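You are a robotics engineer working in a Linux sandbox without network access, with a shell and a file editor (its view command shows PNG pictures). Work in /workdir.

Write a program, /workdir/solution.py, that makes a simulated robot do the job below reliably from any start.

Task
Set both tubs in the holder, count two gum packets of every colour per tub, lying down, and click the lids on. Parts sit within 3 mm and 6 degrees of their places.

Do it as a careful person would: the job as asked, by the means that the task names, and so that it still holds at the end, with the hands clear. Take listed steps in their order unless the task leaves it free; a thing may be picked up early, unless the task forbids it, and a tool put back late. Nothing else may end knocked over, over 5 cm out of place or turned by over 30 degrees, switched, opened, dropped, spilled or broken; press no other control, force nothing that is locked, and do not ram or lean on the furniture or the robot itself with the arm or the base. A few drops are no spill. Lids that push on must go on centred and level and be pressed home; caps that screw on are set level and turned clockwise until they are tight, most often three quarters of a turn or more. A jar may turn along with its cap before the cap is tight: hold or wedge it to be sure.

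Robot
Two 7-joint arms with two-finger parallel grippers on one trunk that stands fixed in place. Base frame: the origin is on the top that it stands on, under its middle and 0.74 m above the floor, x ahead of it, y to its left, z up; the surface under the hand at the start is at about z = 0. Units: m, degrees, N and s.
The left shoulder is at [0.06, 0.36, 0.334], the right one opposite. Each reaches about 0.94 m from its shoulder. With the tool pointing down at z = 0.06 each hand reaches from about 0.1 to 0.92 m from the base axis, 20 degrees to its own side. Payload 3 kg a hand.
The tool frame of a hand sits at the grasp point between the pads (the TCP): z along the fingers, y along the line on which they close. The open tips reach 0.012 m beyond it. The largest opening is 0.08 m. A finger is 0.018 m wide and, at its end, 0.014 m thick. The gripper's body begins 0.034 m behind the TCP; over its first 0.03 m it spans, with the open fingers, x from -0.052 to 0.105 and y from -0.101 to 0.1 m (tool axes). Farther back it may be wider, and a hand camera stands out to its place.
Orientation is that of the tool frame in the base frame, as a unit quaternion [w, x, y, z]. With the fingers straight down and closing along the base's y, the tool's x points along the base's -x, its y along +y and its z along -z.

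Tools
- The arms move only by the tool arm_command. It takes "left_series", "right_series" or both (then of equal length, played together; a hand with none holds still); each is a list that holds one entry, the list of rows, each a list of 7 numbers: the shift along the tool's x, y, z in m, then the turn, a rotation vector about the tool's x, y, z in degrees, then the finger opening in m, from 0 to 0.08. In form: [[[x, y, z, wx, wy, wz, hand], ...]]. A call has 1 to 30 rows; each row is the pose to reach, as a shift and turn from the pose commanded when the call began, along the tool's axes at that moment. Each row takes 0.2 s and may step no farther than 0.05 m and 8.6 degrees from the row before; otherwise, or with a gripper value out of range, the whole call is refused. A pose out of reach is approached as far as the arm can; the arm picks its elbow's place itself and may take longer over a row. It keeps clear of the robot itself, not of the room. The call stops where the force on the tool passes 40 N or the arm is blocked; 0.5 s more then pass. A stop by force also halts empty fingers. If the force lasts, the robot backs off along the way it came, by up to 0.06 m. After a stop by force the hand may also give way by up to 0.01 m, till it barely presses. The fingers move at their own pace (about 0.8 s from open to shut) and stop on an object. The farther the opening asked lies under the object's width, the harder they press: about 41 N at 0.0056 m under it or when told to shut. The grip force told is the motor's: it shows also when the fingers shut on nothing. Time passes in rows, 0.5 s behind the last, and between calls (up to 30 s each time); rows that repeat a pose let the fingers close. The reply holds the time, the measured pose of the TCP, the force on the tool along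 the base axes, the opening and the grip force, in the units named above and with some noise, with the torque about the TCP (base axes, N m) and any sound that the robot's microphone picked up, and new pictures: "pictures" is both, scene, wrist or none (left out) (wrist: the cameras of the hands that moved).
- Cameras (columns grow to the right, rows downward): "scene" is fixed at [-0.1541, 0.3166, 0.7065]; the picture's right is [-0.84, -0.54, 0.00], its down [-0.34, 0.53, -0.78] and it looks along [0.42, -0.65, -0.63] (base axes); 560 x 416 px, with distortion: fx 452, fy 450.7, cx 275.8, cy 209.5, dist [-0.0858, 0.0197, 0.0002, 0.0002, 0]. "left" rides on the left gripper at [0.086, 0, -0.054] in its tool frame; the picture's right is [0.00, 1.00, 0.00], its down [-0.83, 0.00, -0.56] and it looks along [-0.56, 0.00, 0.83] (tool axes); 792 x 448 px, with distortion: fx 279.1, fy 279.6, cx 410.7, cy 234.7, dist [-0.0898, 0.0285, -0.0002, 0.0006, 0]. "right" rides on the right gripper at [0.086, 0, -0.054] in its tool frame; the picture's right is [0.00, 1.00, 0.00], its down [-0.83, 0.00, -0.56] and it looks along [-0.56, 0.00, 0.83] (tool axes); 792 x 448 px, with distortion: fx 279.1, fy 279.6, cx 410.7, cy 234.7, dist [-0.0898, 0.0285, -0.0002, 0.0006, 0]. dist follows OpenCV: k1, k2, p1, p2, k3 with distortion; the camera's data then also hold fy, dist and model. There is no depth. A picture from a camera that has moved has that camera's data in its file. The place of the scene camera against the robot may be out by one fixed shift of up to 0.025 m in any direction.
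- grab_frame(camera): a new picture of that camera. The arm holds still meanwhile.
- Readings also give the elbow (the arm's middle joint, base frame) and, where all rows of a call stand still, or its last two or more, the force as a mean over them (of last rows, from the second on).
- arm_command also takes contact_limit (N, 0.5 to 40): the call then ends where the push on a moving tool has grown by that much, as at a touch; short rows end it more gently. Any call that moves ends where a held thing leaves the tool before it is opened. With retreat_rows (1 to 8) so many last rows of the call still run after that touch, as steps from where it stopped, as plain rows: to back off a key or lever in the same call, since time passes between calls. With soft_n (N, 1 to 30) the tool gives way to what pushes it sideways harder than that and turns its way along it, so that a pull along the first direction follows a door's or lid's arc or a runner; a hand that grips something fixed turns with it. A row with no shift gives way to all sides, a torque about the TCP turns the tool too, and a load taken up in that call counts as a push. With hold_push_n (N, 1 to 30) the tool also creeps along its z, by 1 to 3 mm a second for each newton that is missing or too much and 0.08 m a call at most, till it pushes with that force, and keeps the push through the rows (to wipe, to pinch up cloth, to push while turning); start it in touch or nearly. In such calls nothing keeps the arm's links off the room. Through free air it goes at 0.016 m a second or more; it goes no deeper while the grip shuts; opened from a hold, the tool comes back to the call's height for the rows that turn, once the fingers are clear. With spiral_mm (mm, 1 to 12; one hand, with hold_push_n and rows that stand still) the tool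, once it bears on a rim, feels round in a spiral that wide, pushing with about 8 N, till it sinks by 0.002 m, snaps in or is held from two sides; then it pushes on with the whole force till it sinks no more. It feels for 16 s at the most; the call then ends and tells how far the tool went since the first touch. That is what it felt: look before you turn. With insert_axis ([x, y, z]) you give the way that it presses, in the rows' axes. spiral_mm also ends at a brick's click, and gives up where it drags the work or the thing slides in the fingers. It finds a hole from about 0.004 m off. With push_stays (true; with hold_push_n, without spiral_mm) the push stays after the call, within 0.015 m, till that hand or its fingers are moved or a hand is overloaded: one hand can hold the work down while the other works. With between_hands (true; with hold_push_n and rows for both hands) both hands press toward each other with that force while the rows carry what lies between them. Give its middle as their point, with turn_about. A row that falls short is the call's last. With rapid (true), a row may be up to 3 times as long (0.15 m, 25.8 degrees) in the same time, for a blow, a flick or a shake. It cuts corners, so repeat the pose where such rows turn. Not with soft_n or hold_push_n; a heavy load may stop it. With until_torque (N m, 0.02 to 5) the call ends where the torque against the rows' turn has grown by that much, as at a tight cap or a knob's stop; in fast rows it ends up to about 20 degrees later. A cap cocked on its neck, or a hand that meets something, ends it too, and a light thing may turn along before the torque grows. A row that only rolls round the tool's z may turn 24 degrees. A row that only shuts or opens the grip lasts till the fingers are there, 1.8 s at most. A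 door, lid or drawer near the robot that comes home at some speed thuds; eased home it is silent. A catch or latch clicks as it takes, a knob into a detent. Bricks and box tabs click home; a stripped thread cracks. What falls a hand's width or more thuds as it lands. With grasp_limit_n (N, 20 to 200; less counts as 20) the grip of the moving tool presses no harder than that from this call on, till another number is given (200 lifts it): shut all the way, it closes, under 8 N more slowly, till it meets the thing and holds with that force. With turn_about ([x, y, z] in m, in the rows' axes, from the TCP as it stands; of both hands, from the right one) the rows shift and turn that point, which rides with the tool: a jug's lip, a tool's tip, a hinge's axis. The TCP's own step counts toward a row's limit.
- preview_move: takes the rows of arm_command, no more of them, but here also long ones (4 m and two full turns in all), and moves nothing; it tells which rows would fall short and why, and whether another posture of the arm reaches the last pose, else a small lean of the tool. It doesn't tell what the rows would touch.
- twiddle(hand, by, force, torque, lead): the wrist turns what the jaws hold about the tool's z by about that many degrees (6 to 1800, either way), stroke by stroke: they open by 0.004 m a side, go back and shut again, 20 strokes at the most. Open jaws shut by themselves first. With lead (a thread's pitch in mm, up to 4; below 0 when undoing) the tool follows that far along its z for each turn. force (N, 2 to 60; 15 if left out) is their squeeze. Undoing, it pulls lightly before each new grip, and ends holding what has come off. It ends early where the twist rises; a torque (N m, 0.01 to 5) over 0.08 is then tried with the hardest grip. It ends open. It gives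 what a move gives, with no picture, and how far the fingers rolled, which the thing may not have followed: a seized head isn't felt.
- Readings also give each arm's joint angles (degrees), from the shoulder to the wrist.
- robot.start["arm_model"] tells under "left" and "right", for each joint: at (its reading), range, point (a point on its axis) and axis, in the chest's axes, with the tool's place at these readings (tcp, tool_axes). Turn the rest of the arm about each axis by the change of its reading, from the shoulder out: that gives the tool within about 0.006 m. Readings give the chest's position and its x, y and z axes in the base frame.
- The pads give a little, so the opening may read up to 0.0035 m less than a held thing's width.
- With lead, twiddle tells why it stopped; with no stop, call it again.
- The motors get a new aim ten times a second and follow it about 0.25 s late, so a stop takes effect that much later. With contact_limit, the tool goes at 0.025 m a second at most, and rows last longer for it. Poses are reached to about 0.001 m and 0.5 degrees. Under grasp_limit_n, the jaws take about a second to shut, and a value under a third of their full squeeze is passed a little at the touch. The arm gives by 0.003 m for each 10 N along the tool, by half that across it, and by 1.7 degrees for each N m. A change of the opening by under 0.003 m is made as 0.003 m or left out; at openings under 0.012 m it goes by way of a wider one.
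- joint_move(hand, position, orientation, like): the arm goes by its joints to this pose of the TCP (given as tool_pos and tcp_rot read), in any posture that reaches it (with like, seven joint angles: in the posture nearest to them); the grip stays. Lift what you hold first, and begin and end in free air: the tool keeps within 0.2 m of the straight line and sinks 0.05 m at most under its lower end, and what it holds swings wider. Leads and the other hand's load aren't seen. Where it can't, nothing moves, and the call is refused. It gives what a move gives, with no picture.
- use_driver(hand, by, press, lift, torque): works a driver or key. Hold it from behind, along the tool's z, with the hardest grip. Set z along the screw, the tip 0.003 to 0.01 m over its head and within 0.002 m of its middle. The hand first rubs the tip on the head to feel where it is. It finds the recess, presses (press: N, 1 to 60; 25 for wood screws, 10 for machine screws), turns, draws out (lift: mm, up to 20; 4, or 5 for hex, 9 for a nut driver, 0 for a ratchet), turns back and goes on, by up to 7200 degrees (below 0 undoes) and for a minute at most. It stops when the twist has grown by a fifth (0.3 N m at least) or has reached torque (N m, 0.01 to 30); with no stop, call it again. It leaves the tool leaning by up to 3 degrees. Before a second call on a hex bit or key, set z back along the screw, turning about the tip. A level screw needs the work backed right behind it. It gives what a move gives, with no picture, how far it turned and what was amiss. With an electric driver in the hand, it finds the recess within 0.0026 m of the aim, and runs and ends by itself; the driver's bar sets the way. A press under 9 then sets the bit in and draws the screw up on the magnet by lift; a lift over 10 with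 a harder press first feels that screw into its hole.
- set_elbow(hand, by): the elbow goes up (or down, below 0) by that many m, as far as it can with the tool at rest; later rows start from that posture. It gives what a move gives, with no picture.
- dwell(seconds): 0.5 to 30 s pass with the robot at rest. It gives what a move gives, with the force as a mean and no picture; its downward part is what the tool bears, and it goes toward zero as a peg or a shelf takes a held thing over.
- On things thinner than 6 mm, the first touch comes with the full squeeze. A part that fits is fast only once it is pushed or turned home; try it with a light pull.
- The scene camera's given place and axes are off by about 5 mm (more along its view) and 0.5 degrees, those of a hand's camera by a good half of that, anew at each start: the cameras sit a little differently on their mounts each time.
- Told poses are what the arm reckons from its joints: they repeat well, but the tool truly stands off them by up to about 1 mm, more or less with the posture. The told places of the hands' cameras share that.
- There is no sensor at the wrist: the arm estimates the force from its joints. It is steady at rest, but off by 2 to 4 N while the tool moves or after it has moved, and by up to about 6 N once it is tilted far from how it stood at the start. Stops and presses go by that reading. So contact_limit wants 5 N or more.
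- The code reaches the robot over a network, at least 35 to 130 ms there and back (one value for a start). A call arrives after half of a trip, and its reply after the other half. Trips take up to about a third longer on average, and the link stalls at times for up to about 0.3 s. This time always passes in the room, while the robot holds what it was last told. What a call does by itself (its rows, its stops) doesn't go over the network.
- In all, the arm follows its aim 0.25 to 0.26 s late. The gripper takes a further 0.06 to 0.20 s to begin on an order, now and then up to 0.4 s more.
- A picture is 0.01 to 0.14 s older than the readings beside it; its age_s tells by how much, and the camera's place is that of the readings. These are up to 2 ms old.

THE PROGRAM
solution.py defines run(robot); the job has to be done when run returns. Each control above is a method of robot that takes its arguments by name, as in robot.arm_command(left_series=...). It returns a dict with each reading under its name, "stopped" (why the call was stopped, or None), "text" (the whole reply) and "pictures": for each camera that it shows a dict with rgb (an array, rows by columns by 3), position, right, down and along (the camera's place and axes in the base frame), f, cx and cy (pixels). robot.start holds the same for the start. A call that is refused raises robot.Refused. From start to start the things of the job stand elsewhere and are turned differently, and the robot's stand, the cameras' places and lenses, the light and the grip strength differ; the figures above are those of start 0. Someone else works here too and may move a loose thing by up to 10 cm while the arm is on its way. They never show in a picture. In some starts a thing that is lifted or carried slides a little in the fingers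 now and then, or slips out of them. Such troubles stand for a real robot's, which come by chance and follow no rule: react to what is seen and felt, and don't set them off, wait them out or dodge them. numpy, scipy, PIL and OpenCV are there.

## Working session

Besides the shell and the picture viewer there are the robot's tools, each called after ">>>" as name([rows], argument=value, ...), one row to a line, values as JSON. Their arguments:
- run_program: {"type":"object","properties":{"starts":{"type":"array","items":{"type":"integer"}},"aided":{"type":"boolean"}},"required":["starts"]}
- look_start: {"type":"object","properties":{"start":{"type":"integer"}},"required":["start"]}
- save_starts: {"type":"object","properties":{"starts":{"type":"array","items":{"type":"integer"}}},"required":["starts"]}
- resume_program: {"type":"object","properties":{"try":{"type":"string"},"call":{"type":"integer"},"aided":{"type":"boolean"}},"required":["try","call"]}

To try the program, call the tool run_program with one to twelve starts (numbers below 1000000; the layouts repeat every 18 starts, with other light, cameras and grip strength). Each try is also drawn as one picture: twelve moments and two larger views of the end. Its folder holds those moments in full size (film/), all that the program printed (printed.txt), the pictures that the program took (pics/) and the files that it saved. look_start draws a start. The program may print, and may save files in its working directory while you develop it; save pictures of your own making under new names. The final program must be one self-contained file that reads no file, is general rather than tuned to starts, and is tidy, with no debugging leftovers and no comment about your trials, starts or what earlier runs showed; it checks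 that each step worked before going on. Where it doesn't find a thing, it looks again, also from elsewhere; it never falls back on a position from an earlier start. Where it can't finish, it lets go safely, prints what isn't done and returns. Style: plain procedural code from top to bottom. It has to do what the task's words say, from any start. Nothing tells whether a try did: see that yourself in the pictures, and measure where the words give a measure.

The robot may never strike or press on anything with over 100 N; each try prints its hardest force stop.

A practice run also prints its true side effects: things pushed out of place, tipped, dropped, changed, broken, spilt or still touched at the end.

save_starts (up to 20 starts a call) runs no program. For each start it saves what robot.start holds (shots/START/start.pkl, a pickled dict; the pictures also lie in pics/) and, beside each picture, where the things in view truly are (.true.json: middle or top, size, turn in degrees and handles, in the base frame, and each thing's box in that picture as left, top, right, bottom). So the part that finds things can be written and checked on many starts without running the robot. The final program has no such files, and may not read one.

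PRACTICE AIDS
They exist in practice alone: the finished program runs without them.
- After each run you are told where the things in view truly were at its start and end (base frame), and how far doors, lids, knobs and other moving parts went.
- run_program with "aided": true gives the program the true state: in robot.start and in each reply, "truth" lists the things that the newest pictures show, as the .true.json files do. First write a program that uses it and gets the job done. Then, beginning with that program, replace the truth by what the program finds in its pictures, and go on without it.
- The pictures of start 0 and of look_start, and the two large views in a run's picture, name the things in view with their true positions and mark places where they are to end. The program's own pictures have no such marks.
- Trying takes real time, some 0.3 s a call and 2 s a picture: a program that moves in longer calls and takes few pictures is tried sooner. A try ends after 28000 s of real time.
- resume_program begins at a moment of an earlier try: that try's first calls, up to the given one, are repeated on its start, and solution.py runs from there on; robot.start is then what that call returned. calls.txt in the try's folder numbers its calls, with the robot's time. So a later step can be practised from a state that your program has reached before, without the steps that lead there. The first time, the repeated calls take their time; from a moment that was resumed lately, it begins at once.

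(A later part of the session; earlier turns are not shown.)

>>> run_program(starts=[180,181,182,183,184,185,186,187,188,189,190,191], aided=true)

```text
start 180: the program ran to its end; ended at 457 s after 163 calls; force stops 0; side effects: none; picture: runs/022_start180/film.png
truly, at the start (base frame, m): thick gum packet middle [0.167, -0.552, 0.019], turned 23.0 degrees; thick gum packet middle [0.185, -0.594, 0.019], turned 23.0 degrees; thick gum packet middle [0.313, -0.121, 0.019], turned -1.0 degrees; thick gum packet middle [0.392, -0.03, 0.019], turned -1.0 degrees; thick gum packet middle [0.391, -0.076, 0.019], turned -1.0 degrees; thick gum packet middle [0.391, -0.122, 0.019], turned -1.0 degrees; thick gum packet middle [0.315, 0.017, 0.019], turned -1.0 degrees; thick gum packet middle [0.314, -0.029, 0.019], turned -1.0 degrees; clear gum tub middle [0.418, -0.436, 0.033], turned 5.0 degrees; thick gum packet middle [0.222, -0.679, 0.019], turned 23.0 degrees; thick gum packet middle [0.294, -0.648, 0.019], turned 23.0 degrees; thick gum packet middle [0.239, -0.521, 0.019], turned 23.0 degrees; thick gum packet middle [0.257, -0.563, 0.019], turned 23.0 degrees; thick gum packet middle [0.204, -0.637, 0.019], turned 23.0 degrees; thick gum packet middle [0.275, -0.606, 0.019], turned 23.0 degrees; thick gum packet middle [0.313, -0.075, 0.019], turned -1.0 degrees
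truly, at the end (base frame, m): clear gum tub middle [0.179, -0.287, 0.029], turned 131.0 degrees; thick gum packet middle [0.167, -0.552, 0.019], turned 23.0 degrees; thick gum packet middle [0.185, -0.594, 0.019], turned 23.0 degrees; thick gum packet middle [0.313, -0.121, 0.019], turned -1.0 degrees; thick gum packet middle [0.392, -0.03, 0.019], turned -1.0 degrees; thick gum packet middle [0.391, -0.076, 0.019], turned -1.0 degrees; thick gum packet middle [0.391, -0.122, 0.019], turned -1.0 degrees; thick gum packet middle [0.315, 0.017, 0.019], turned -1.0 degrees; thick gum packet middle [0.314, -0.029, 0.019], turned -1.0 degrees; clear gum tub middle [0.32, -0.277, 0.041], turned 90.0 degrees; thick gum packet middle [0.222, -0.679, 0.019], turned 23.0 degrees; thick gum packet middle [0.294, -0.648, 0.019], turned 23.0 degrees; thick gum packet middle [0.239, -0.521, 0.019], turned 23.0 degrees; thick gum packet middle [0.257, -0.563, 0.019], turned 23.0 degrees; thick gum packet middle [0.204, -0.637, 0.019], turned 23.0 degrees; thick gum packet middle [0.275, -0.606, 0.019], turned 23.0 degrees
Not done: a tub is not in the holder; nothing is packed
calls 163 pics 46 real 1630s cpu 482s setbacks 9 ['80 the tub is not in the left hand', '111 the tub is not in the left hand', '159 no tub can be reached', '159 no tub can be reached']

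start 181: the program ran to its end; ended at 987 s after 330 calls; force stops 0; side effects: none; picture: runs/022_start181/film.png
truly, at the start (base frame, m): clear gum tub middle [0.426, 0.146, 0.033], turned -165.0 degrees; thick gum packet middle [0.256, -0.291, 0.019], turned 36.0 degrees; thick gum packet middle [0.283, -0.328, 0.019], turned 36.0 degrees; thick gum packet middle [0.226, 0.19, 0.019], turned 2.0 degrees; thick gum packet middle [0.3, 0.285, 0.019], turned 2.0 degrees; thick gum packet middle [0.302, 0.239, 0.019], turned 2.0 degrees; thick gum packet middle [0.304, 0.193, 0.019], turned 2.0 degrees; thick gum packet middle [0.221, 0.328, 0.019], turned 2.0 degrees; thick gum packet middle [0.222, 0.282, 0.019], turned 2.0 degrees; clear gum tub middle [0.495, -0.058, 0.033], turned -81.0 degrees; thick gum packet middle [0.338, -0.402, 0.019], turned 36.0 degrees; thick gum packet middle [0.401, -0.356, 0.019], turned 36.0 degrees; thick gum packet middle [0.319, -0.245, 0.019], turned 36.0 degrees; thick gum packet middle [0.346, -0.282, 0.019], turned 36.0 degrees; thick gum packet middle [0.311, -0.365, 0.019], turned 36.0 degrees; thick gum packet middle [0.373, -0.319, 0.019], turned 36.0 degrees
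truly, at the end (base frame, m): clear gum tub middle [0.32, -0.081, 0.041], turned 90.0 degrees; thick gum packet middle [0.256, -0.291, 0.019], turned 36.0 degrees; thick gum packet middle [0.283, -0.328, 0.019], turned 36.0 degrees; thick gum packet middle [0.226, 0.19, 0.019], turned 2.0 degrees; thick gum packet middle [0.304, 0.193, 0.019], turned 2.0 degrees; thick gum packet middle [0.221, 0.328, 0.019], turned 2.0 degrees; clear gum tub middle [0.319, 0.023, 0.041], turned -90.0 degrees; thick gum packet middle [0.338, -0.402, 0.019], turned 36.0 degrees; thick gum packet middle [0.311, -0.365, 0.019], turned 36.0 degrees; red tub lid middle [0.41, 0.064, 0.008], turned 72.0 degrees; red tub lid middle [0.319, 0.023, 0.076], turned -90.0 degrees; lollipop middle [0.289, 0.672, 0.053], turned -16.0 degrees; black tree stand middle [0.325, 0.81, 0.077], turned -90.0 degrees; lollipop middle [0.29, 0.618, 0.053], turned 21.0 degrees
Not done: a lid is not on
calls 330 pics 97 real 1887s cpu 463s setbacks 13 ['144 the lid is not in the left hand', '171 the left hand was held up', '178 the left hand was held up', '184 the left hand was held up']

start 182: the program ran to its end; ended at 453 s after 183 calls; force stops 0; side effects: none; picture: runs/022_start182/film.png
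truly, at the start (base frame, m): clear gum tub middle [0.524, 0.272, 0.033], turned 173.0 degrees; thick gum packet middle [0.33, -0.244, 0.019], turned -36.0 degrees; thick gum packet middle [0.303, -0.282, 0.019], turned -36.0 degrees; thick gum packet middle [0.239, 0.216, 0.019], turned -11.0 degrees; thick gum packet middle [0.334, 0.291, 0.019], turned -11.0 degrees; thick gum packet middle [0.325, 0.245, 0.019], turned -11.0 degrees; thick gum packet middle [0.316, 0.2, 0.019], turned -11.0 degrees; thick gum packet middle [0.266, 0.351, 0.019], turned -11.0 degrees; thick gum packet middle [0.257, 0.306, 0.019], turned -11.0 degrees; clear gum tub middle [0.428, -0.064, 0.033], turned 151.0 degrees; thick gum packet middle [0.25, -0.357, 0.019], turned -36.0 degrees; thick gum packet middle [0.314, -0.402, 0.019], turned -36.0 degrees; thick gum packet middle [0.394, -0.29, 0.019], turned -36.0 degrees; thick gum packet middle [0.367, -0.327, 0.019], turned -36.0 degrees; thick gum packet middle [0.277, -0.319, 0.019], turned -36.0 degrees; thick gum packet middle [0.34, -0.365, 0.019], turned -36.0 degrees
truly, at the end (base frame, m): clear gum tub middle [0.32, 0.023, 0.041], turned 90.0 degrees; thick gum packet middle [0.33, -0.244, 0.019], turned -36.0 degrees; thick gum packet middle [0.303, -0.282, 0.019], turned -36.0 degrees; thick gum packet middle [0.239, 0.216, 0.019], turned -11.0 degrees; thick gum packet middle [0.334, 0.291, 0.019], turned -11.0 degrees; thick gum packet middle [0.325, 0.245, 0.019], turned -11.0 degrees; thick gum packet middle [0.316, 0.2, 0.019], turned -11.0 degrees; thick gum packet middle [0.266, 0.351, 0.019], turned -11.0 degrees; thick gum packet middle [0.257, 0.306, 0.019], turned -11.0 degrees; clear gum tub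 middle [0.321, -0.081, 0.041], turned -90.0 degrees; thick gum packet middle [0.25, -0.357, 0.019], turned -36.0 degrees; thick gum packet middle [0.314, -0.402, 0.019], turned -36.0 degrees; thick gum packet middle [0.394, -0.29, 0.019], turned -36.0 degrees; thick gum packet middle [0.367, -0.327, 0.019], turned -36.0 degrees; thick gum packet middle [0.277, -0.319, 0.019], turned -36.0 degrees; thick gum packet middle [0.34, -0.365, 0.019], turned -36.0 degrees
Both tubs are filled and closed.
calls 183 pics 53 real 734s cpu 101s setbacks 2 ['101 the lid is not in the left hand', '134 the lid is not in the left hand']

start 183: the program ran to its end; ended at 587 s after 230 calls; force stops 0; side effects: none; picture: runs/022_start183/film.png
truly, at the start (base frame, m): clear gum tub middle [0.062, 0.151, 0.033], turned -113.0 degrees; thick gum packet middle [0.396, -0.075, 0.019], turned 2.0 degrees; thick gum packet middle [0.398, -0.121, 0.019], turned 2.0 degrees; thick gum packet middle [0.308, 0.259, 0.019], turned -2.0 degrees; thick gum packet middle [0.388, 0.349, 0.019], turned -2.0 degrees; thick gum packet middle [0.387, 0.303, 0.019], turned -2.0 degrees; thick gum packet middle [0.386, 0.257, 0.019], turned -2.0 degrees; thick gum packet middle [0.312, 0.397, 0.019], turned -2.0 degrees; thick gum packet middle [0.31, 0.351, 0.019], turned -2.0 degrees; clear gum tub middle [0.204, -0.35, 0.033], turned -12.0 degrees; thick gum packet middle [0.401, -0.213, 0.019], turned 2.0 degrees; thick gum packet middle [0.479, -0.21, 0.019], turned 2.0 degrees; thick gum packet middle [0.474, -0.072, 0.019], turned 2.0 degrees; thick gum packet middle [0.476, -0.118, 0.019], turned 2.0 degrees; thick gum packet middle [0.399, -0.167, 0.019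], turned 2.0 degrees; thick gum packet middle [0.477, -0.164, 0.019], turned 2.0 degrees
truly, at the end (base frame, m): clear gum tub middle [0.334, 0.02, 0.053], turned 80.0 degrees; thick gum packet middle [0.396, -0.075, 0.019], turned 2.0 degrees; thick gum packet middle [0.398, -0.121, 0.019], turned 2.0 degrees; clear gum tub middle [0.32, 0.123, 0.041], turned 90.0 degrees; thick gum packet middle [0.401, -0.213, 0.019], turned 2.0 degrees; thick gum packet middle [0.479, -0.21, 0.019], turned 2.0 degrees; thick gum packet middle [0.474, -0.072, 0.019], turned 2.0 degrees; thick gum packet middle [0.476, -0.118, 0.019], turned 2.0 degrees; thick gum packet middle [0.399, -0.167, 0.019], turned 2.0 degrees; thick gum packet middle [0.477, -0.164, 0.019], turned 2.0 degrees; red tub lid middle [0.32, 0.122, 0.077], turned 90.0 degrees; red tub lid middle [0.421, 0.082, 0.008], turned -75.0 degrees; lollipop middle [0.29, 0.772, 0.053], turned -16.0 degrees; lollipop middle [0.291, 0.718, 0.053], turned 21.0 degrees; lollipop middle [0.291, 0.664, 0.053], turned 21.0 degrees; lollipop middle [0.289, 0.612, 0.053], turned 58.0 degrees
Not done: a lid is not on
calls 230 pics 63 real 1708s cpu 515s setbacks 10 ['139 the lid is not in the left hand', '186 the lid is not in the left hand', '209 the lid is not in the left hand', '225 no lid can be reached']

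start 184: the program ran to its end; ended at 510 s after 239 calls; force stops 0; side effects: none; picture: runs/022_start184/film.png
truly, at the start (base frame, m): clear gum tub middle [0.588, 0.257, 0.033], turned 28.0 degrees; thick gum packet middle [0.294, -0.197, 0.019], turned -13.0 degrees; thick gum packet middle [0.283, -0.242, 0.019], turned -13.0 degrees; thick gum packet middle [0.184, 0.182, 0.019], turned -29.0 degrees; thick gum packet middle [0.251, 0.303, 0.019], turned -29.0 degrees; thick gum packet middle [0.228, 0.263, 0.019], turned -29.0 degrees; clear gum tub middle [0.416, 0.022, 0.033], turned -107.0 degrees; thick gum packet middle [0.262, -0.332, 0.019], turned -13.0 degrees; thick gum packet middle [0.338, -0.349, 0.019], turned -13.0 degrees; thick gum packet middle [0.369, -0.215, 0.019], turned -13.0 degrees; thick gum packet middle [0.359, -0.26, 0.019], turned -13.0 degrees; thick gum packet middle [0.273, -0.287, 0.019], turned -13.0 degrees; thick gum packet middle [0.349, -0.305, 0.019], turned -13.0 degrees; thick gum packet middle [0.206, 0.223, 0.019], turned -29.0 degrees; thick gum packet middle [0.319, 0.265, 0.019], turned -29.0 degrees; red tub lid middle [0.582, 0.382, 0.008], turned -40.0 degrees
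truly, at the end (base frame, m): clear gum tub middle [0.321, -0.082, 0.041], turned 90.0 degrees; thick gum packet middle [0.294, -0.197, 0.019], turned -13.0 degrees; thick gum packet middle [0.283, -0.242, 0.019], turned -13.0 degrees; thick gum packet middle [0.251, 0.303, 0.019], turned -29.0 degrees; clear gum tub middle [0.32, 0.022, 0.041], turned -90.0 degrees; thick gum packet middle [0.262, -0.332, 0.019], turned -13.0 degrees; thick gum packet middle [0.338, -0.349, 0.019], turned -13.0 degrees; thick gum packet middle [0.369, -0.215, 0.019], turned -13.0 degrees; thick gum packet middle [0.359, -0.26, 0.019], turned -13.0 degrees; thick gum packet middle [0.273, -0.287, 0.019], turned -13.0 degrees; thick gum packet middle [0.349, -0.305, 0.019], turned -13.0 degrees; red tub lid middle [0.321, -0.082, 0.076], turned -90.0 degrees; red tub lid middle [0.32, 0.022, 0.076], turned 90.0 degrees; lollipop middle [0.289, 0.946, 0.053], turned -53.0 degrees; lollipop middle [0.29, 1.0, 0.053], turned -16.0 degrees; lollipop middle [0.29, 0.672, 0.053], turned -16.0 degrees
Both tubs are filled and closed.
calls 239 pics 59 real 826s cpu 113s setbacks 1 ['175 the lid is not in the right hand']

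start 185: the program ran to its end; ended at 681 s after 304 calls; force stops 0; side effects: none; picture: runs/022_start185/film.png
truly, at the start (base frame, m): clear gum tub middle [0.362, 0.022, 0.033], turned -7.0 degrees; thick gum packet middle [0.208, -0.215, 0.019], turned -10.0 degrees; thick gum packet middle [0.2, -0.261, 0.019], turned -10.0 degrees; thick gum packet middle [0.254, 0.156, 0.019], turned 1.0 degrees; thick gum packet middle [0.331, 0.249, 0.019], turned 1.0 degrees; thick gum packet middle [0.331, 0.203, 0.019], turned 1.0 degrees; thick gum packet middle [0.332, 0.157, 0.019], turned 1.0 degrees; thick gum packet middle [0.252, 0.294, 0.019], turned 1.0 degrees; thick gum packet middle [0.253, 0.248, 0.019], turned 1.0 degrees; clear gum tub middle [0.473, -0.271, 0.033], turned -84.0 degrees; thick gum packet middle [0.184, -0.351, 0.019], turned -10.0 degrees; thick gum packet middle [0.261, -0.365, 0.019], turned -10.0 degrees; thick gum packet middle [0.285, -0.229, 0.019], turned -10.0 degrees; thick gum packet middle [0.277, -0.274, 0.019], turned -10.0 degrees; thick gum packet middle [0.192, -0.306, 0.019], turned -10.0 degrees; thick gum packet middle [0.269, -0.319, 0.019], turned -10.0 degrees
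truly, at the end (base frame, m): clear gum tub middle [0.269, 0.021, 0.041], turned 90.0 degrees; thick gum packet middle [0.208, -0.215, 0.019], turned -10.0 degrees; thick gum packet middle [0.2, -0.261, 0.019], turned -10.0 degrees; thick gum packet middle [0.254, 0.156, 0.019], turned 1.0 degrees; thick gum packet middle [0.331, 0.249, 0.019], turned 1.0 degrees; thick gum packet middle [0.331, 0.203, 0.019], turned 1.0 degrees; thick gum packet middle [0.332, 0.157, 0.019], turned 1.0 degrees; thick gum packet middle [0.252, 0.294, 0.019], turned 1.0 degrees; thick gum packet middle [0.253, 0.248, 0.019], turned 1.0 degrees; clear gum tub middle [0.271, -0.082, 0.041], turned -90.0 degrees; thick gum packet middle [0.184, -0.351, 0.019], turned -10.0 degrees; thick gum packet middle [0.261, -0.365, 0.019], turned -10.0 degrees; thick gum packet middle [0.285, -0.229, 0.019], turned -10.0 degrees; thick gum packet middle [0.277, -0.274, 0.019], turned -10.0 degrees; thick gum packet middle [0.192, -0.306, 0.019], turned -10.0 degrees; thick gum packet middle [0.269, -0.319, 0.019], turned -10.0 degrees
Both tubs are filled and closed.
calls 304 pics 85 real 1119s cpu 161s setbacks 3 ['108 the lid is not in the right hand', '184 no lid can be reached', '208 the lid is not in the right hand']

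start 186: the program ran to its end; ended at 786 s after 304 calls; force stops 0; side effects: none; picture: runs/022_start186/film.png
truly, at the start (base frame, m): clear gum tub middle [0.441, -0.207, 0.033], turned -133.0 degrees; thick gum packet middle [0.142, -0.211, 0.019], turned -25.0 degrees; thick gum packet middle [0.252, -0.161, 0.019], turned -25.0 degrees; thick gum packet middle [0.233, -0.202, 0.019], turned -25.0 degrees; thick gum packet middle [0.213, -0.244, 0.019], turned -25.0 degrees; thick gum packet middle [0.201, -0.086, 0.019], turned -25.0 degrees; thick gum packet middle [0.182, -0.127, 0.019], turned -25.0 degrees; clear gum tub middle [0.417, -0.377, 0.033], turned -3.0 degrees; thick gum packet middle [0.244, -0.685, 0.019], turned 37.0 degrees; thick gum packet middle [0.306, -0.639, 0.019], turned 37.0 degrees; thick gum packet middle [0.224, -0.528, 0.019], turned 37.0 degrees; thick gum packet middle [0.252, -0.565, 0.019], turned 37.0 degrees; thick gum packet middle [0.279, -0.602, 0.019], turned 37.0 degrees; thick gum packet middle [0.162, -0.169, 0.019], turned -25.0 degrees; thick gum packet middle [0.272, -0.119, 0.019], turned -25.0 degrees; red tub lid middle [0.421, 0.069, 0.008], turned -124.0 degrees
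truly, at the end (base frame, m): clear gum tub middle [0.321, -0.279, 0.041], turned 90.0 degrees; thick gum packet middle [0.189, -0.611, 0.019], turned 37.0 degrees; thick gum packet middle [0.142, -0.211, 0.019], turned -25.0 degrees; thick gum packet middle [0.252, -0.161, 0.019], turned -25.0 degrees; thick gum packet middle [0.233, -0.202, 0.019], turned -25.0 degrees; thick gum packet middle [0.213, -0.244, 0.019], turned -25.0 degrees; thick gum packet middle [0.201, -0.086, 0.019], turned -25.0 degrees; thick gum packet middle [0.182, -0.127, 0.019], turned -25.0 degrees; clear gum tub middle [0.32, -0.382, 0.041], turned -91.0 degrees; thick gum packet middle [0.244, -0.685, 0.019], turned 37.0 degrees; thick gum packet middle [0.306, -0.639, 0.019], turned 37.0 degrees; thick gum packet middle [0.224, -0.528, 0.019], turned 37.0 degrees; thick gum packet middle [0.252, -0.565, 0.019], turned 37.0 degrees; thick gum packet middle [0.216, -0.648, 0.019], turned 37.0 degrees; thick gum packet middle [0.279, -0.602, 0.019], turned 37.0 degrees; thick gum packet middle [0.162, -0.169, 0.019], turned -25.0 degrees
Both tubs are filled and closed.
calls 304 pics 79 real 1191s cpu 170s setbacks 5 ['66 a tub has been moved', '117 the lid is not in the left hand', '140 the lid is not in the left hand', '205 the lid is not in the right hand']

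start 187: the program ran to its end; ended at 1113 s after 396 calls; force stops 0; side effects: none; picture: runs/022_start187/film.png
truly, at the start (base frame, m): clear gum tub middle [0.408, -0.415, 0.033], turned 99.0 degrees; thick gum packet middle [0.231, -0.575, 0.019], turned -26.0 degrees; thick gum packet middle [0.211, -0.616, 0.019], turned -26.0 degrees; thick gum packet middle [0.263, -0.259, 0.019], turned 24.0 degrees; thick gum packet middle [0.298, -0.143, 0.019], turned 24.0 degrees; thick gum packet middle [0.316, -0.185, 0.019], turned 24.0 degrees; thick gum packet middle [0.335, -0.227, 0.019], turned 24.0 degrees; thick gum packet middle [0.208, -0.132, 0.019], turned 24.0 degrees; thick gum packet middle [0.226, -0.174, 0.019], turned 24.0 degrees; clear gum tub middle [0.45, -0.664, 0.033], turned -17.0 degrees; thick gum packet middle [0.171, -0.699, 0.019], turned -26.0 degrees; thick gum packet middle [0.241, -0.733, 0.019], turned -26.0 degrees; thick gum packet middle [0.302, -0.609, 0.019], turned -26.0 degrees; thick gum packet middle [0.281, -0.65, 0.019], turned -26.0 degrees; thick gum packet middle [0.191, -0.657, 0.019], turned -26.0 degrees; thick gum packet middle [0.261, -0.692, 0.019], turned -26.0 degrees
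truly, at the end (base frame, m): clear gum tub middle [0.32, -0.378, 0.041], turned 90.0 degrees; thick gum packet middle [0.231, -0.575, 0.019], turned -26.0 degrees; thick gum packet middle [0.211, -0.616, 0.019], turned -26.0 degrees; thick gum packet middle [0.263, -0.259, 0.019], turned 24.0 degrees; thick gum packet middle [0.298, -0.143, 0.019], turned 24.0 degrees; thick gum packet middle [0.316, -0.185, 0.019], turned 24.0 degrees; thick gum packet middle [0.335, -0.227, 0.019], turned 24.0 degrees; thick gum packet middle [0.208, -0.132, 0.019], turned 24.0 degrees; thick gum packet middle [0.226, -0.174, 0.019], turned 24.0 degrees; clear gum tub middle [0.321, -0.481, 0.041], turned -90.0 degrees; thick gum packet middle [0.241, -0.733, 0.019], turned -26.0 degrees; thick gum packet middle [0.302, -0.609, 0.019], turned -26.0 degrees; thick gum packet middle [0.281, -0.65, 0.019], turned -26.0 degrees; thick gum packet middle [0.261, -0.692, 0.019], turned -26.0 degrees; thick gum packet middle [0.245, -0.216, 0.019], turned 24.0 degrees; thick gum packet middle [0.279, -0.101, 0.019], turned 24.0 degrees
Both tubs are filled and closed.
calls 396 pics 106 real 1807s cpu 303s setbacks 3 ['68 the tub is not in the right hand', '101 the tub is not in the right hand', '310 the tub is not in the left hand']

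start 188: the program ran to its end; ended at 1854 s after 648 calls; force stops 0; side effects: none; picture: runs/022_start188/film.png
truly, at the start (base frame, m): clear gum tub middle [0.45, -0.51, 0.033], turned -120.0 degrees; thick gum packet middle [0.131, -0.622, 0.019], turned 36.0 degrees; thick gum packet middle [0.159, -0.659, 0.019], turned 36.0 degrees; thick gum packet middle [0.193, -0.269, 0.019], turned 21.0 degrees; thick gum packet middle [0.233, -0.155, 0.019], turned 21.0 degrees; thick gum packet middle [0.25, -0.198, 0.019], turned 21.0 degrees; thick gum packet middle [0.266, -0.241, 0.019], turned 21.0 degrees; thick gum packet middle [0.16, -0.183, 0.019], turned 21.0 degrees; clear gum tub middle [0.41, -0.668, 0.033], turned -77.0 degrees; thick gum packet middle [0.213, -0.734, 0.019], turned 36.0 degrees; thick gum packet middle [0.276, -0.687, 0.019], turned 36.0 degrees; thick gum packet middle [0.194, -0.576, 0.019], turned 36.0 degrees; thick gum packet middle [0.222, -0.613, 0.019], turned 36.0 degrees; thick gum packet middle [0.186, -0.696, 0.019], turned 36.0 degrees; thick gum packet middle [0.249, -0.65, 0.019], turned 36.0 degrees; thick gum packet middle [0.177, -0.226, 0.019], turned 21.0 degrees
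truly, at the end (base frame, m): clear gum tub middle [0.32, -0.378, 0.041], turned -90.0 degrees; thick gum packet middle [0.131, -0.622, 0.019], turned 36.0 degrees; thick gum packet middle [0.159, -0.659, 0.019], turned 36.0 degrees; thick gum packet middle [0.193, -0.269, 0.019], turned 21.0 degrees; thick gum packet middle [0.233, -0.155, 0.019], turned 21.0 degrees; thick gum packet middle [0.25, -0.198, 0.019], turned 21.0 degrees; thick gum packet middle [0.266, -0.241, 0.019], turned 21.0 degrees; thick gum packet middle [0.16, -0.183, 0.019], turned 21.0 degrees; clear gum tub middle [0.321, -0.483, 0.041], turned 90.0 degrees; thick gum packet middle [0.213, -0.734, 0.019], turned 36.0 degrees; thick gum packet middle [0.276, -0.687, 0.019], turned 36.0 degrees; thick gum packet middle [0.194, -0.576, 0.019], turned 36.0 degrees; thick gum packet middle [0.222, -0.613, 0.019], turned 36.0 degrees; thick gum packet middle [0.186, -0.696, 0.019], turned 36.0 degrees; thick gum packet middle [0.249, -0.65, 0.019], turned 36.0 degrees; thick gum packet middle [0.177, -0.226, 0.019], turned 21.0 degrees
Both tubs are filled and closed.
calls 648 pics 191 real 2630s cpu 535s setbacks 8 ['72 the tub is not in the right hand', '104 the tub is not in the right hand', '163 the tub is not in the right hand', '186 a tub is not where it was']

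start 189: the program ran to its end; ended at 447 s after 199 calls; force stops 0; side effects: none; picture: runs/022_start189/film.png
truly, at the start (base frame, m): clear gum tub middle [0.466, -0.131, 0.033], turned 139.0 degrees; thick gum packet middle [0.291, -0.319, 0.019], turned 0.0 degrees; thick gum packet middle [0.291, -0.365, 0.019], turned 0.0 degrees; thick gum packet middle [0.224, 0.108, 0.019], turned -9.0 degrees; thick gum packet middle [0.315, 0.187, 0.019], turned -9.0 degrees; thick gum packet middle [0.308, 0.142, 0.019], turned -9.0 degrees; thick gum packet middle [0.301, 0.096, 0.019], turned -9.0 degrees; thick gum packet middle [0.244, 0.244, 0.019], turned -9.0 degrees; thick gum packet middle [0.238, 0.199, 0.019], turned -9.0 degrees; clear gum tub middle [0.188, -0.539, 0.033], turned 164.0 degrees; thick gum packet middle [0.291, -0.457, 0.019], turned 0.0 degrees; thick gum packet middle [0.369, -0.457, 0.019], turned 0.0 degrees; thick gum packet middle [0.369, -0.319, 0.019], turned 0.0 degrees; thick gum packet middle [0.369, -0.365, 0.019], turned 0.0 degrees; thick gum packet middle [0.291, -0.411, 0.019], turned 0.0 degrees; thick gum packet middle [0.369, -0.411, 0.019], turned 0.0 degrees
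truly, at the end (base frame, m): clear gum tub middle [0.321, -0.182, 0.041], turned 90.0 degrees; thick gum packet middle [0.291, -0.319, 0.019], turned 0.0 degrees; thick gum packet middle [0.291, -0.365, 0.019], turned 0.0 degrees; thick gum packet middle [0.224, 0.108, 0.019], turned -9.0 degrees; thick gum packet middle [0.315, 0.187, 0.019], turned -9.0 degrees; thick gum packet middle [0.308, 0.142, 0.019], turned -9.0 degrees; thick gum packet middle [0.301, 0.096, 0.019], turned -9.0 degrees; thick gum packet middle [0.244, 0.244, 0.019], turned -9.0 degrees; thick gum packet middle [0.238, 0.199, 0.019], turned -9.0 degrees; clear gum tub middle [0.32, -0.077, 0.041], turned -90.0 degrees; thick gum packet middle [0.291, -0.457, 0.019], turned 0.0 degrees; thick gum packet middle [0.369, -0.457, 0.019], turned 0.0 degrees; thick gum packet middle [0.369, -0.319, 0.019], turned 0.0 degrees; thick gum packet middle [0.369, -0.365, 0.019], turned 0.0 degrees; thick gum packet middle [0.291, -0.411, 0.019], turned 0.0 degrees; thick gum packet middle [0.369, -0.411, 0.019], turned 0.0 degrees
Both tubs are filled and closed.
calls 199 pics 52 real 685s cpu 83s setbacks 3 ['59 a tub has been moved', '68 the tub is not in the left hand', '117 a tub is not where it was']

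start 190: the program ran to its end; ended at 1462 s after 535 calls; force stops 0; side effects: none; picture: runs/022_start190/film.png
truly, at the start (base frame, m): clear gum tub middle [0.482, 0.265, 0.033], turned 39.0 degrees; thick gum packet middle [0.208, -0.293, 0.019], turned -7.0 degrees; thick gum packet middle [0.202, -0.338, 0.019], turned -7.0 degrees; thick gum packet middle [0.28, 0.017, 0.019], turned 25.0 degrees; thick gum packet middle [0.312, 0.133, 0.019], turned 25.0 degrees; thick gum packet middle [0.332, 0.091, 0.019], turned 25.0 degrees; thick gum packet middle [0.351, 0.049, 0.019], turned 25.0 degrees; thick gum packet middle [0.222, 0.142, 0.019], turned 25.0 degrees; thick gum packet middle [0.242, 0.1, 0.019], turned 25.0 degrees; clear gum tub middle [0.432, -0.248, 0.033], turned 5.0 degrees; thick gum packet middle [0.192, -0.43, 0.019], turned -7.0 degrees; thick gum packet middle [0.269, -0.439, 0.019], turned -7.0 degrees; thick gum packet middle [0.285, -0.302, 0.019], turned -7.0 degrees; thick gum packet middle [0.28, -0.347, 0.019], turned -7.0 degrees; thick gum packet middle [0.197, -0.384, 0.019], turned -7.0 degrees; thick gum packet middle [0.275, -0.393, 0.019], turned -7.0 degrees
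truly, at the end (base frame, m): clear gum tub middle [0.32, -0.182, 0.041], turned -90.0 degrees; thick gum packet middle [0.208, -0.293, 0.019], turned -7.0 degrees; thick gum packet middle [0.202, -0.338, 0.019], turned -7.0 degrees; thick gum packet middle [0.28, 0.017, 0.019], turned 25.0 degrees; thick gum packet middle [0.312, 0.133, 0.019], turned 25.0 degrees; thick gum packet middle [0.332, 0.091, 0.019], turned 25.0 degrees; thick gum packet middle [0.351, 0.049, 0.019], turned 25.0 degrees; thick gum packet middle [0.222, 0.142, 0.019], turned 25.0 degrees; thick gum packet middle [0.242, 0.1, 0.019], turned 25.0 degrees; clear gum tub middle [0.321, -0.077, 0.041], turned -90.0 degrees; thick gum packet middle [0.192, -0.43, 0.019], turned -7.0 degrees; thick gum packet middle [0.269, -0.439, 0.019], turned -7.0 degrees; thick gum packet middle [0.285, -0.302, 0.019], turned -7.0 degrees; thick gum packet middle [0.28, -0.347, 0.019], turned -7.0 degrees; thick gum packet middle [0.197, -0.384, 0.019], turned -7.0 degrees; thick gum packet middle [0.275, -0.393, 0.019], turned -7.0 degrees
Both tubs are filled and closed.
calls 535 pics 145 real 2144s cpu 400s setbacks 6 ['107 the tub is not in the left hand', '163 the tub is not in the left hand', '253 a tub is not where it was', '331 the tub is not in the right hand']

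start 191: the program ran to its end; ended at 694 s after 249 calls; force stops 0; side effects: none; picture: runs/022_start191/film.png
truly, at the start (base frame, m): clear gum tub middle [0.403, 0.188, 0.033], turned 33.0 degrees; thick gum packet middle [0.268, -0.248, 0.019], turned -7.0 degrees; thick gum packet middle [0.263, -0.293, 0.019], turned -7.0 degrees; thick gum packet middle [0.17, 0.142, 0.019], turned -8.0 degrees; thick gum packet middle [0.261, 0.222, 0.019], turned -8.0 degrees; thick gum packet middle [0.254, 0.176, 0.019], turned -8.0 degrees; thick gum packet middle [0.248, 0.131, 0.019], turned -8.0 degrees; thick gum packet middle [0.191, 0.279, 0.019], turned -8.0 degrees; thick gum packet middle [0.184, 0.233, 0.019], turned -8.0 degrees; clear gum tub middle [0.194, -0.029, 0.033], turned 40.0 degrees; thick gum packet middle [0.252, -0.385, 0.019], turned -7.0 degrees; thick gum packet middle [0.329, -0.394, 0.019], turned -7.0 degrees; thick gum packet middle [0.346, -0.257, 0.019], turned -7.0 degrees; thick gum packet middle [0.34, -0.303, 0.019], turned -7.0 degrees; thick gum packet middle [0.257, -0.339, 0.019], turned -7.0 degrees; thick gum packet middle [0.335, -0.348, 0.019], turned -7.0 degrees
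truly, at the end (base frame, m): clear gum tub middle [0.445, -0.395, 0.029], turned 114.0 degrees; thick gum packet middle [0.268, -0.248, 0.019], turned -7.0 degrees; thick gum packet middle [0.263, -0.293, 0.019], turned -7.0 degrees; thick gum packet middle [0.17, 0.142, 0.019], turned -8.0 degrees; thick gum packet middle [0.261, 0.222, 0.019], turned -8.0 degrees; thick gum packet middle [0.254, 0.176, 0.019], turned -8.0 degrees; thick gum packet middle [0.248, 0.131, 0.019], turned -8.0 degrees; thick gum packet middle [0.191, 0.279, 0.019], turned -8.0 degrees; thick gum packet middle [0.184, 0.233, 0.019], turned -8.0 degrees; clear gum tub middle [0.299, -0.083, 0.048], turned 90.0 degrees; thick gum packet middle [0.252, -0.385, 0.019], turned -7.0 degrees; thick gum packet middle [0.329, -0.394, 0.019], turned -7.0 degrees; thick gum packet middle [0.346, -0.257, 0.019], turned -7.0 degrees; thick gum packet middle [0.34, -0.303, 0.019], turned -7.0 degrees; thick gum packet middle [0.257, -0.339, 0.019], turned -7.0 degrees; thick gum packet middle [0.335, -0.348, 0.019], turned -7.0 degrees
Not done: a tub is not in the holder; nothing is packed
calls 249 pics 66 real 1204s cpu 214s setbacks 9 ['76 the tub is not in the right hand', '98 the tub is not in the right hand', '161 the tub is not in the left hand', '182 the left hand was held up']
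```

```bash
cd /workdir; for s in 181 183 191; do echo "#### $s"; grep -E "== DROP|  lies|== found|== easing|!!!!!|STOP" runs/022_start$s/log.txt | sed -E 's/np.float64//g' | grep -v "changed by as much" | cut -c1-230 | uniq | head -50; done
```

```text
#### 181
== easing ('tub', '(0.4965 -0.0578 0.0000 y99.4)', ('right', (0.026, 180, 0, 0, 0, -0.0275), 0), (2.2), '(0.4500 0.0500 0.0000 y0.0)') 2s
== found tub (0.4474 0.0516 0.0000 y180.0) tilt 0 0.62 err[-1.6 1.6 0.0 mm -0.0 deg tilt 0] 30s
== easing ('lid', '(0.4103 0.3768 0.0000 y54.8)', ('left', (0.02, 40, 0, 0, 0, 0.0), 0), (1.9), '(0.4433 0.3768 0.0000 y54.8)') 3s
== DROP lid back 0.075
     lies []
!!!!! Setback: the lid is not in the left hand
== found lid (0.4120 0.0634 0.0155 y71.6) tilt 175 0.90  54s
== easing ('lid', '(0.4120 0.0634 0.0155 y71.6)', ('left', (0.012, 180, 240), 0), (7.4), '(0.4553 0.0447 0.0366 y135.0)') 3s
!!!!! Setback: the left hand was held up
== easing ('lid', '(0.4126 0.0634 0.0155 y71.7)', ('left', (0.012, 180, 195), 0), (0.5), '(0.4500 0.1500 0.0160 y90.0)') 21s
!!!!! Setback: the left hand was held up
== easing ('lid', '(0.4125 0.0630 0.0155 y72.0)', ('left', (0.012, 0, 165), 0), (0.7), '(0.4500 0.1500 0.0160 y90.0)') 21s
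!!!!! Setback: the left hand was held up
== easing ('lid', '(0.4111 0.0615 0.0155 y71.5)', ('right', (0.012, 180, 240), 0), (4.8), '(0.4553 0.0447 0.0366 y135.0)') 2s
!!!!! Setback: the right hand was held up
== easing ('lid', '(0.4103 0.0639 0.0155 y71.5)', ('right', (0.012, 0, 165), 0), (0.3), '(0.4500 0.1500 0.0160 y90.0)') 19s
!!!!! Setback: the right hand was held up
== easing ('lid', '(0.4103 0.0638 0.0155 y71.7)', ('right', (0.012, 180, 195), 0), (0.3), '(0.4500 0.1500 0.0160 y90.0)') 20s
!!!!! Setback: the right hand was held up
== easing ('lid', '(0.4102 0.0641 0.0155 y72.2)', ('right', (0.012, 180, 210), 0), (0.4), '(0.4500 0.1500 0.0160 y90.0)') 20s
!!!!! Setback: the right hand was held up
== easing ('lid', '(0.4102 0.0640 0.0155 y71.9)', ('left', (0.012, 180, 210), 0), (4.1), '(0.4500 0.1500 0.0160 y90.0)') 17s
!!!!! Setback: the left hand was held up
== easing ('lid', '(0.4126 0.0632 0.0155 y71.8)', ('left', (0.012, 180, 225), 0), (5.7), '(0.4500 0.1500 0.0160 y90.0)') 15s
!!!!! Setback: the left hand was held up
== easing ('lid', '(0.4127 0.0636 0.0155 y71.8)', ('right', (0.012, 180, 225), 0), (1.9), '(0.5500 0.2500 0.0160 y0.0)') 44s
!!!!! Setback: the right hand was held up
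== easing None 57s
== easing ('lid', '(0.4046 -0.0791 0.0000 y74.0)', ('right', (0.02, 100, 0, 0, 0, 0.0), 0), (0.2), '(0.4376 -0.0791 0.0000 y56.0)') 4s
== DROP lid back 0.151
     lies []
!!!!! Setback: the lid is not in the right hand
== found lid (0.5083 -0.0242 0.0000 y71.4) tilt 0 0.92  32s
== easing None 50s
== easing ('lid', '(0.5083 -0.0242 0.0000 y71.4)', ('right', (0.02, 300, 0, 0, 0, 0.0), 0), (0.2), '(0.4798 -0.0077 0.0000 y71.4)') 2s
== DROP lid back 0.000
     lies []
!!!!! Setback: the lid is not in the right hand
== found lid (0.3185 0.0226 0.0682 y90.1) tilt 2 0.90  21s
!!!!! Not done: a lid is not on
#### 183
== easing ('lid', '(0.4057 0.1122 0.0000 y65.0)', ('left', (0.02, 120, 0, 0, 0, 0.0), 0), (0.2), '(0.4342 0.1287 0.0000 y65.0)') 3s
== DROP lid back 0.044
     lies []
!!!!! Setback: the lid is not in the left hand
== found lid (0.4212 0.0803 0.0152 y105.5) tilt 178 0.89  56s
== easing None 57s
== easing ('lid', '(0.6313 0.3199 0.0000 y50.4)', ('left', (0.02, 240, 0, 0, 0, 0.0), 0), (0.0), '(0.6313 0.3529 0.0000 y50.4)') 3s
== DROP lid back 0.000
     lies []
!!!!! Setback: the lid is not in the left hand
== found lid (0.3248 0.0177 0.0701 y92.0) tilt 8 0.87  23s
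== DROP lid back 0.000
     lies []
!!!!! Setback: the lid is not in the left hand
== found lid (0.3198 0.1212 0.0688 y90.8) tilt 2 0.75  17s
== easing None 50s
!!!!! Setback: no lid can be reached
== easing None 44s
!!!!! Setback: no lid can be reached
== easing None 43s
!!!!! Setback: no lid can be reached
== easing None 49s
!!!!! Setback: no lid can be reached
== easing None 49s
!!!!! Setback: no lid can be reached
== easing None 49s
!!!!! Setback: no lid can be reached
== easing None 45s
!!!!! Setback: no lid can be reached
!!!!! Not done: a lid is not on
#### 191
== DROP tub back 0.000
     lies [([0.32, -0.086, 0.047], -89.0, 10), ([0.194, -0.029, 0.033], 40.0, 0)]
!!!!! Setback: the tub is not in the right hand
== found tub (0.3202 -0.0906 0.0144 y90.4) tilt 10 0.89 err[-0.3 1.0 -0.1 mm -0.6 deg tilt 10] 27s
== DROP tub back 0.014
     lies [([0.225, -0.098, 0.029], -80.0, 90), ([0.186, -0.023, 0.033], 35.0, 0)]
!!!!! Setback: the tub is not in the right hand
== found tub (0.2569 -0.0913 0.0282 y99.7) tilt 89 0.60 err[-0.6 1.2 -0.4 mm -0.3 deg tilt 90] 58s
== easing ('tub', '(0.2569 -0.0913 0.0282 y99.7)', ('left', (0.004, 180, 225), 0), (1.6), '(0.4500 -0.1670 0.0390 y90.0)') 3s
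== found tub (0.4466 -0.1593 0.0379 y169.9) tilt 90 0.62 err[1.3 0.7 -0.9 mm 77.9 deg tilt 90] 27s
== DROP tub back 0.000
     lies [([0.446, -0.193, 0.039], -88.0, 90), ([0.3, -0.083, 0.048], 90.0, 64)]
!!!!! Setback: the tub is not in the left hand
== found tub (0.3305 -0.0818 0.0315 y89.2) tilt 64 0.69 err[0.9 1.4 -1.9 mm -0.8 deg tilt 64] 24s
== easing ('tub', '(0.4466 -0.1593 0.0379 y169.9)', ('left', (0.012, 180, 60), 0), (2.5), '(0.5000 -0.3000 0.0000 y135.0)') 4s
182 t510 set_down<shift arm_c l [0.4839, -0.2802, 0.1273] F [-2.1, 2.7, -1.1] op 0.058 [92, 63, -45, 102, -6, -30, -130]  STOP stopped in row 2 (left hand): the arm was blocked (forearm on something outside); the commanded pose is
!!!!! Setback: the left hand was held up
185 t514 set_down<unload arm_c l [0.4846, -0.3317, 0.1111] F [-2.1, 2.4, -0.9] op 0.058 [91, 70, -47, 88, -10, -23, -122]  STOP stopped in row 2 (left hand): the arm was blocked (forearm on something outside); the commanded pose i
!!!!! Setback: the left hand was held up
188 t518 set_down<unload arm_c l [0.4838, -0.3324, 0.1096] F [-2.6, 1.6, -0.5] op 0.058 [91, 71, -48, 88, -10, -23, -121]  STOP stopped in row 2 (left hand): the arm was blocked (forearm on something outside); the commanded pose i
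!!!!! Setback: the left hand was held up
191 t522 set_down<unload arm_c l [0.4869, -0.3324, 0.1095] F [-2.3, 2.7, -0.9] op 0.058 [91, 72, -48, 88, -11, -23, -120]  STOP stopped in row 2 (left hand): the arm was blocked (forearm on something outside); the commanded pose i
!!!!! Setback: the left hand was held up
193 t524 set_down<unload arm_c l [0.4833, -0.3314, 0.1068] F [-2.7, 2.2, -1.3] op 0.058 [91, 71, -48, 88, -12, -23, -119]  STOP stopped in row 2 (left hand): the arm was blocked (forearm on something outside); the commanded pose i
!!!!! Setback: the left hand was held up
196 t528 set_down<unload arm_c l [0.4877, -0.333, 0.1079] F [-1.2, 1.9, -1.6] op 0.058 [91, 73, -50, 87, -11, -24, -117]  STOP stopped in row 2 (left hand): the arm was blocked (forearm on something outside); the commanded pose is
!!!!! Setback: the left hand was held up
200 t533 lower<set_down arm_c l [0.4867, -0.3322, 0.1055] F [-2.3, 2.4, -1.0] op 0.058 [92, 73, -50, 87, -12, -24, -116]  STOP stopped in row 2 (left hand): the arm was blocked (forearm on something outside); the commanded pose is
201 t534 lower<set_down arm_c l [0.489, -0.3339, 0.1066] F [-2.9, 2.2, -0.7] op 0.058 [92, 74, -51, 86, -11, -24, -116]  STOP stopped in row 5 (left hand): the arm was blocked (forearm on something outside); the commanded pose is 
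== found tub (0.4747 -0.3810 0.0278 y114.6) tilt 90 0.72 err[-0.3 0.2 -1.1 mm 0.6 deg tilt 90] 46s
!!!!! Not done: a tub is not in the holder; nothing is packed
```

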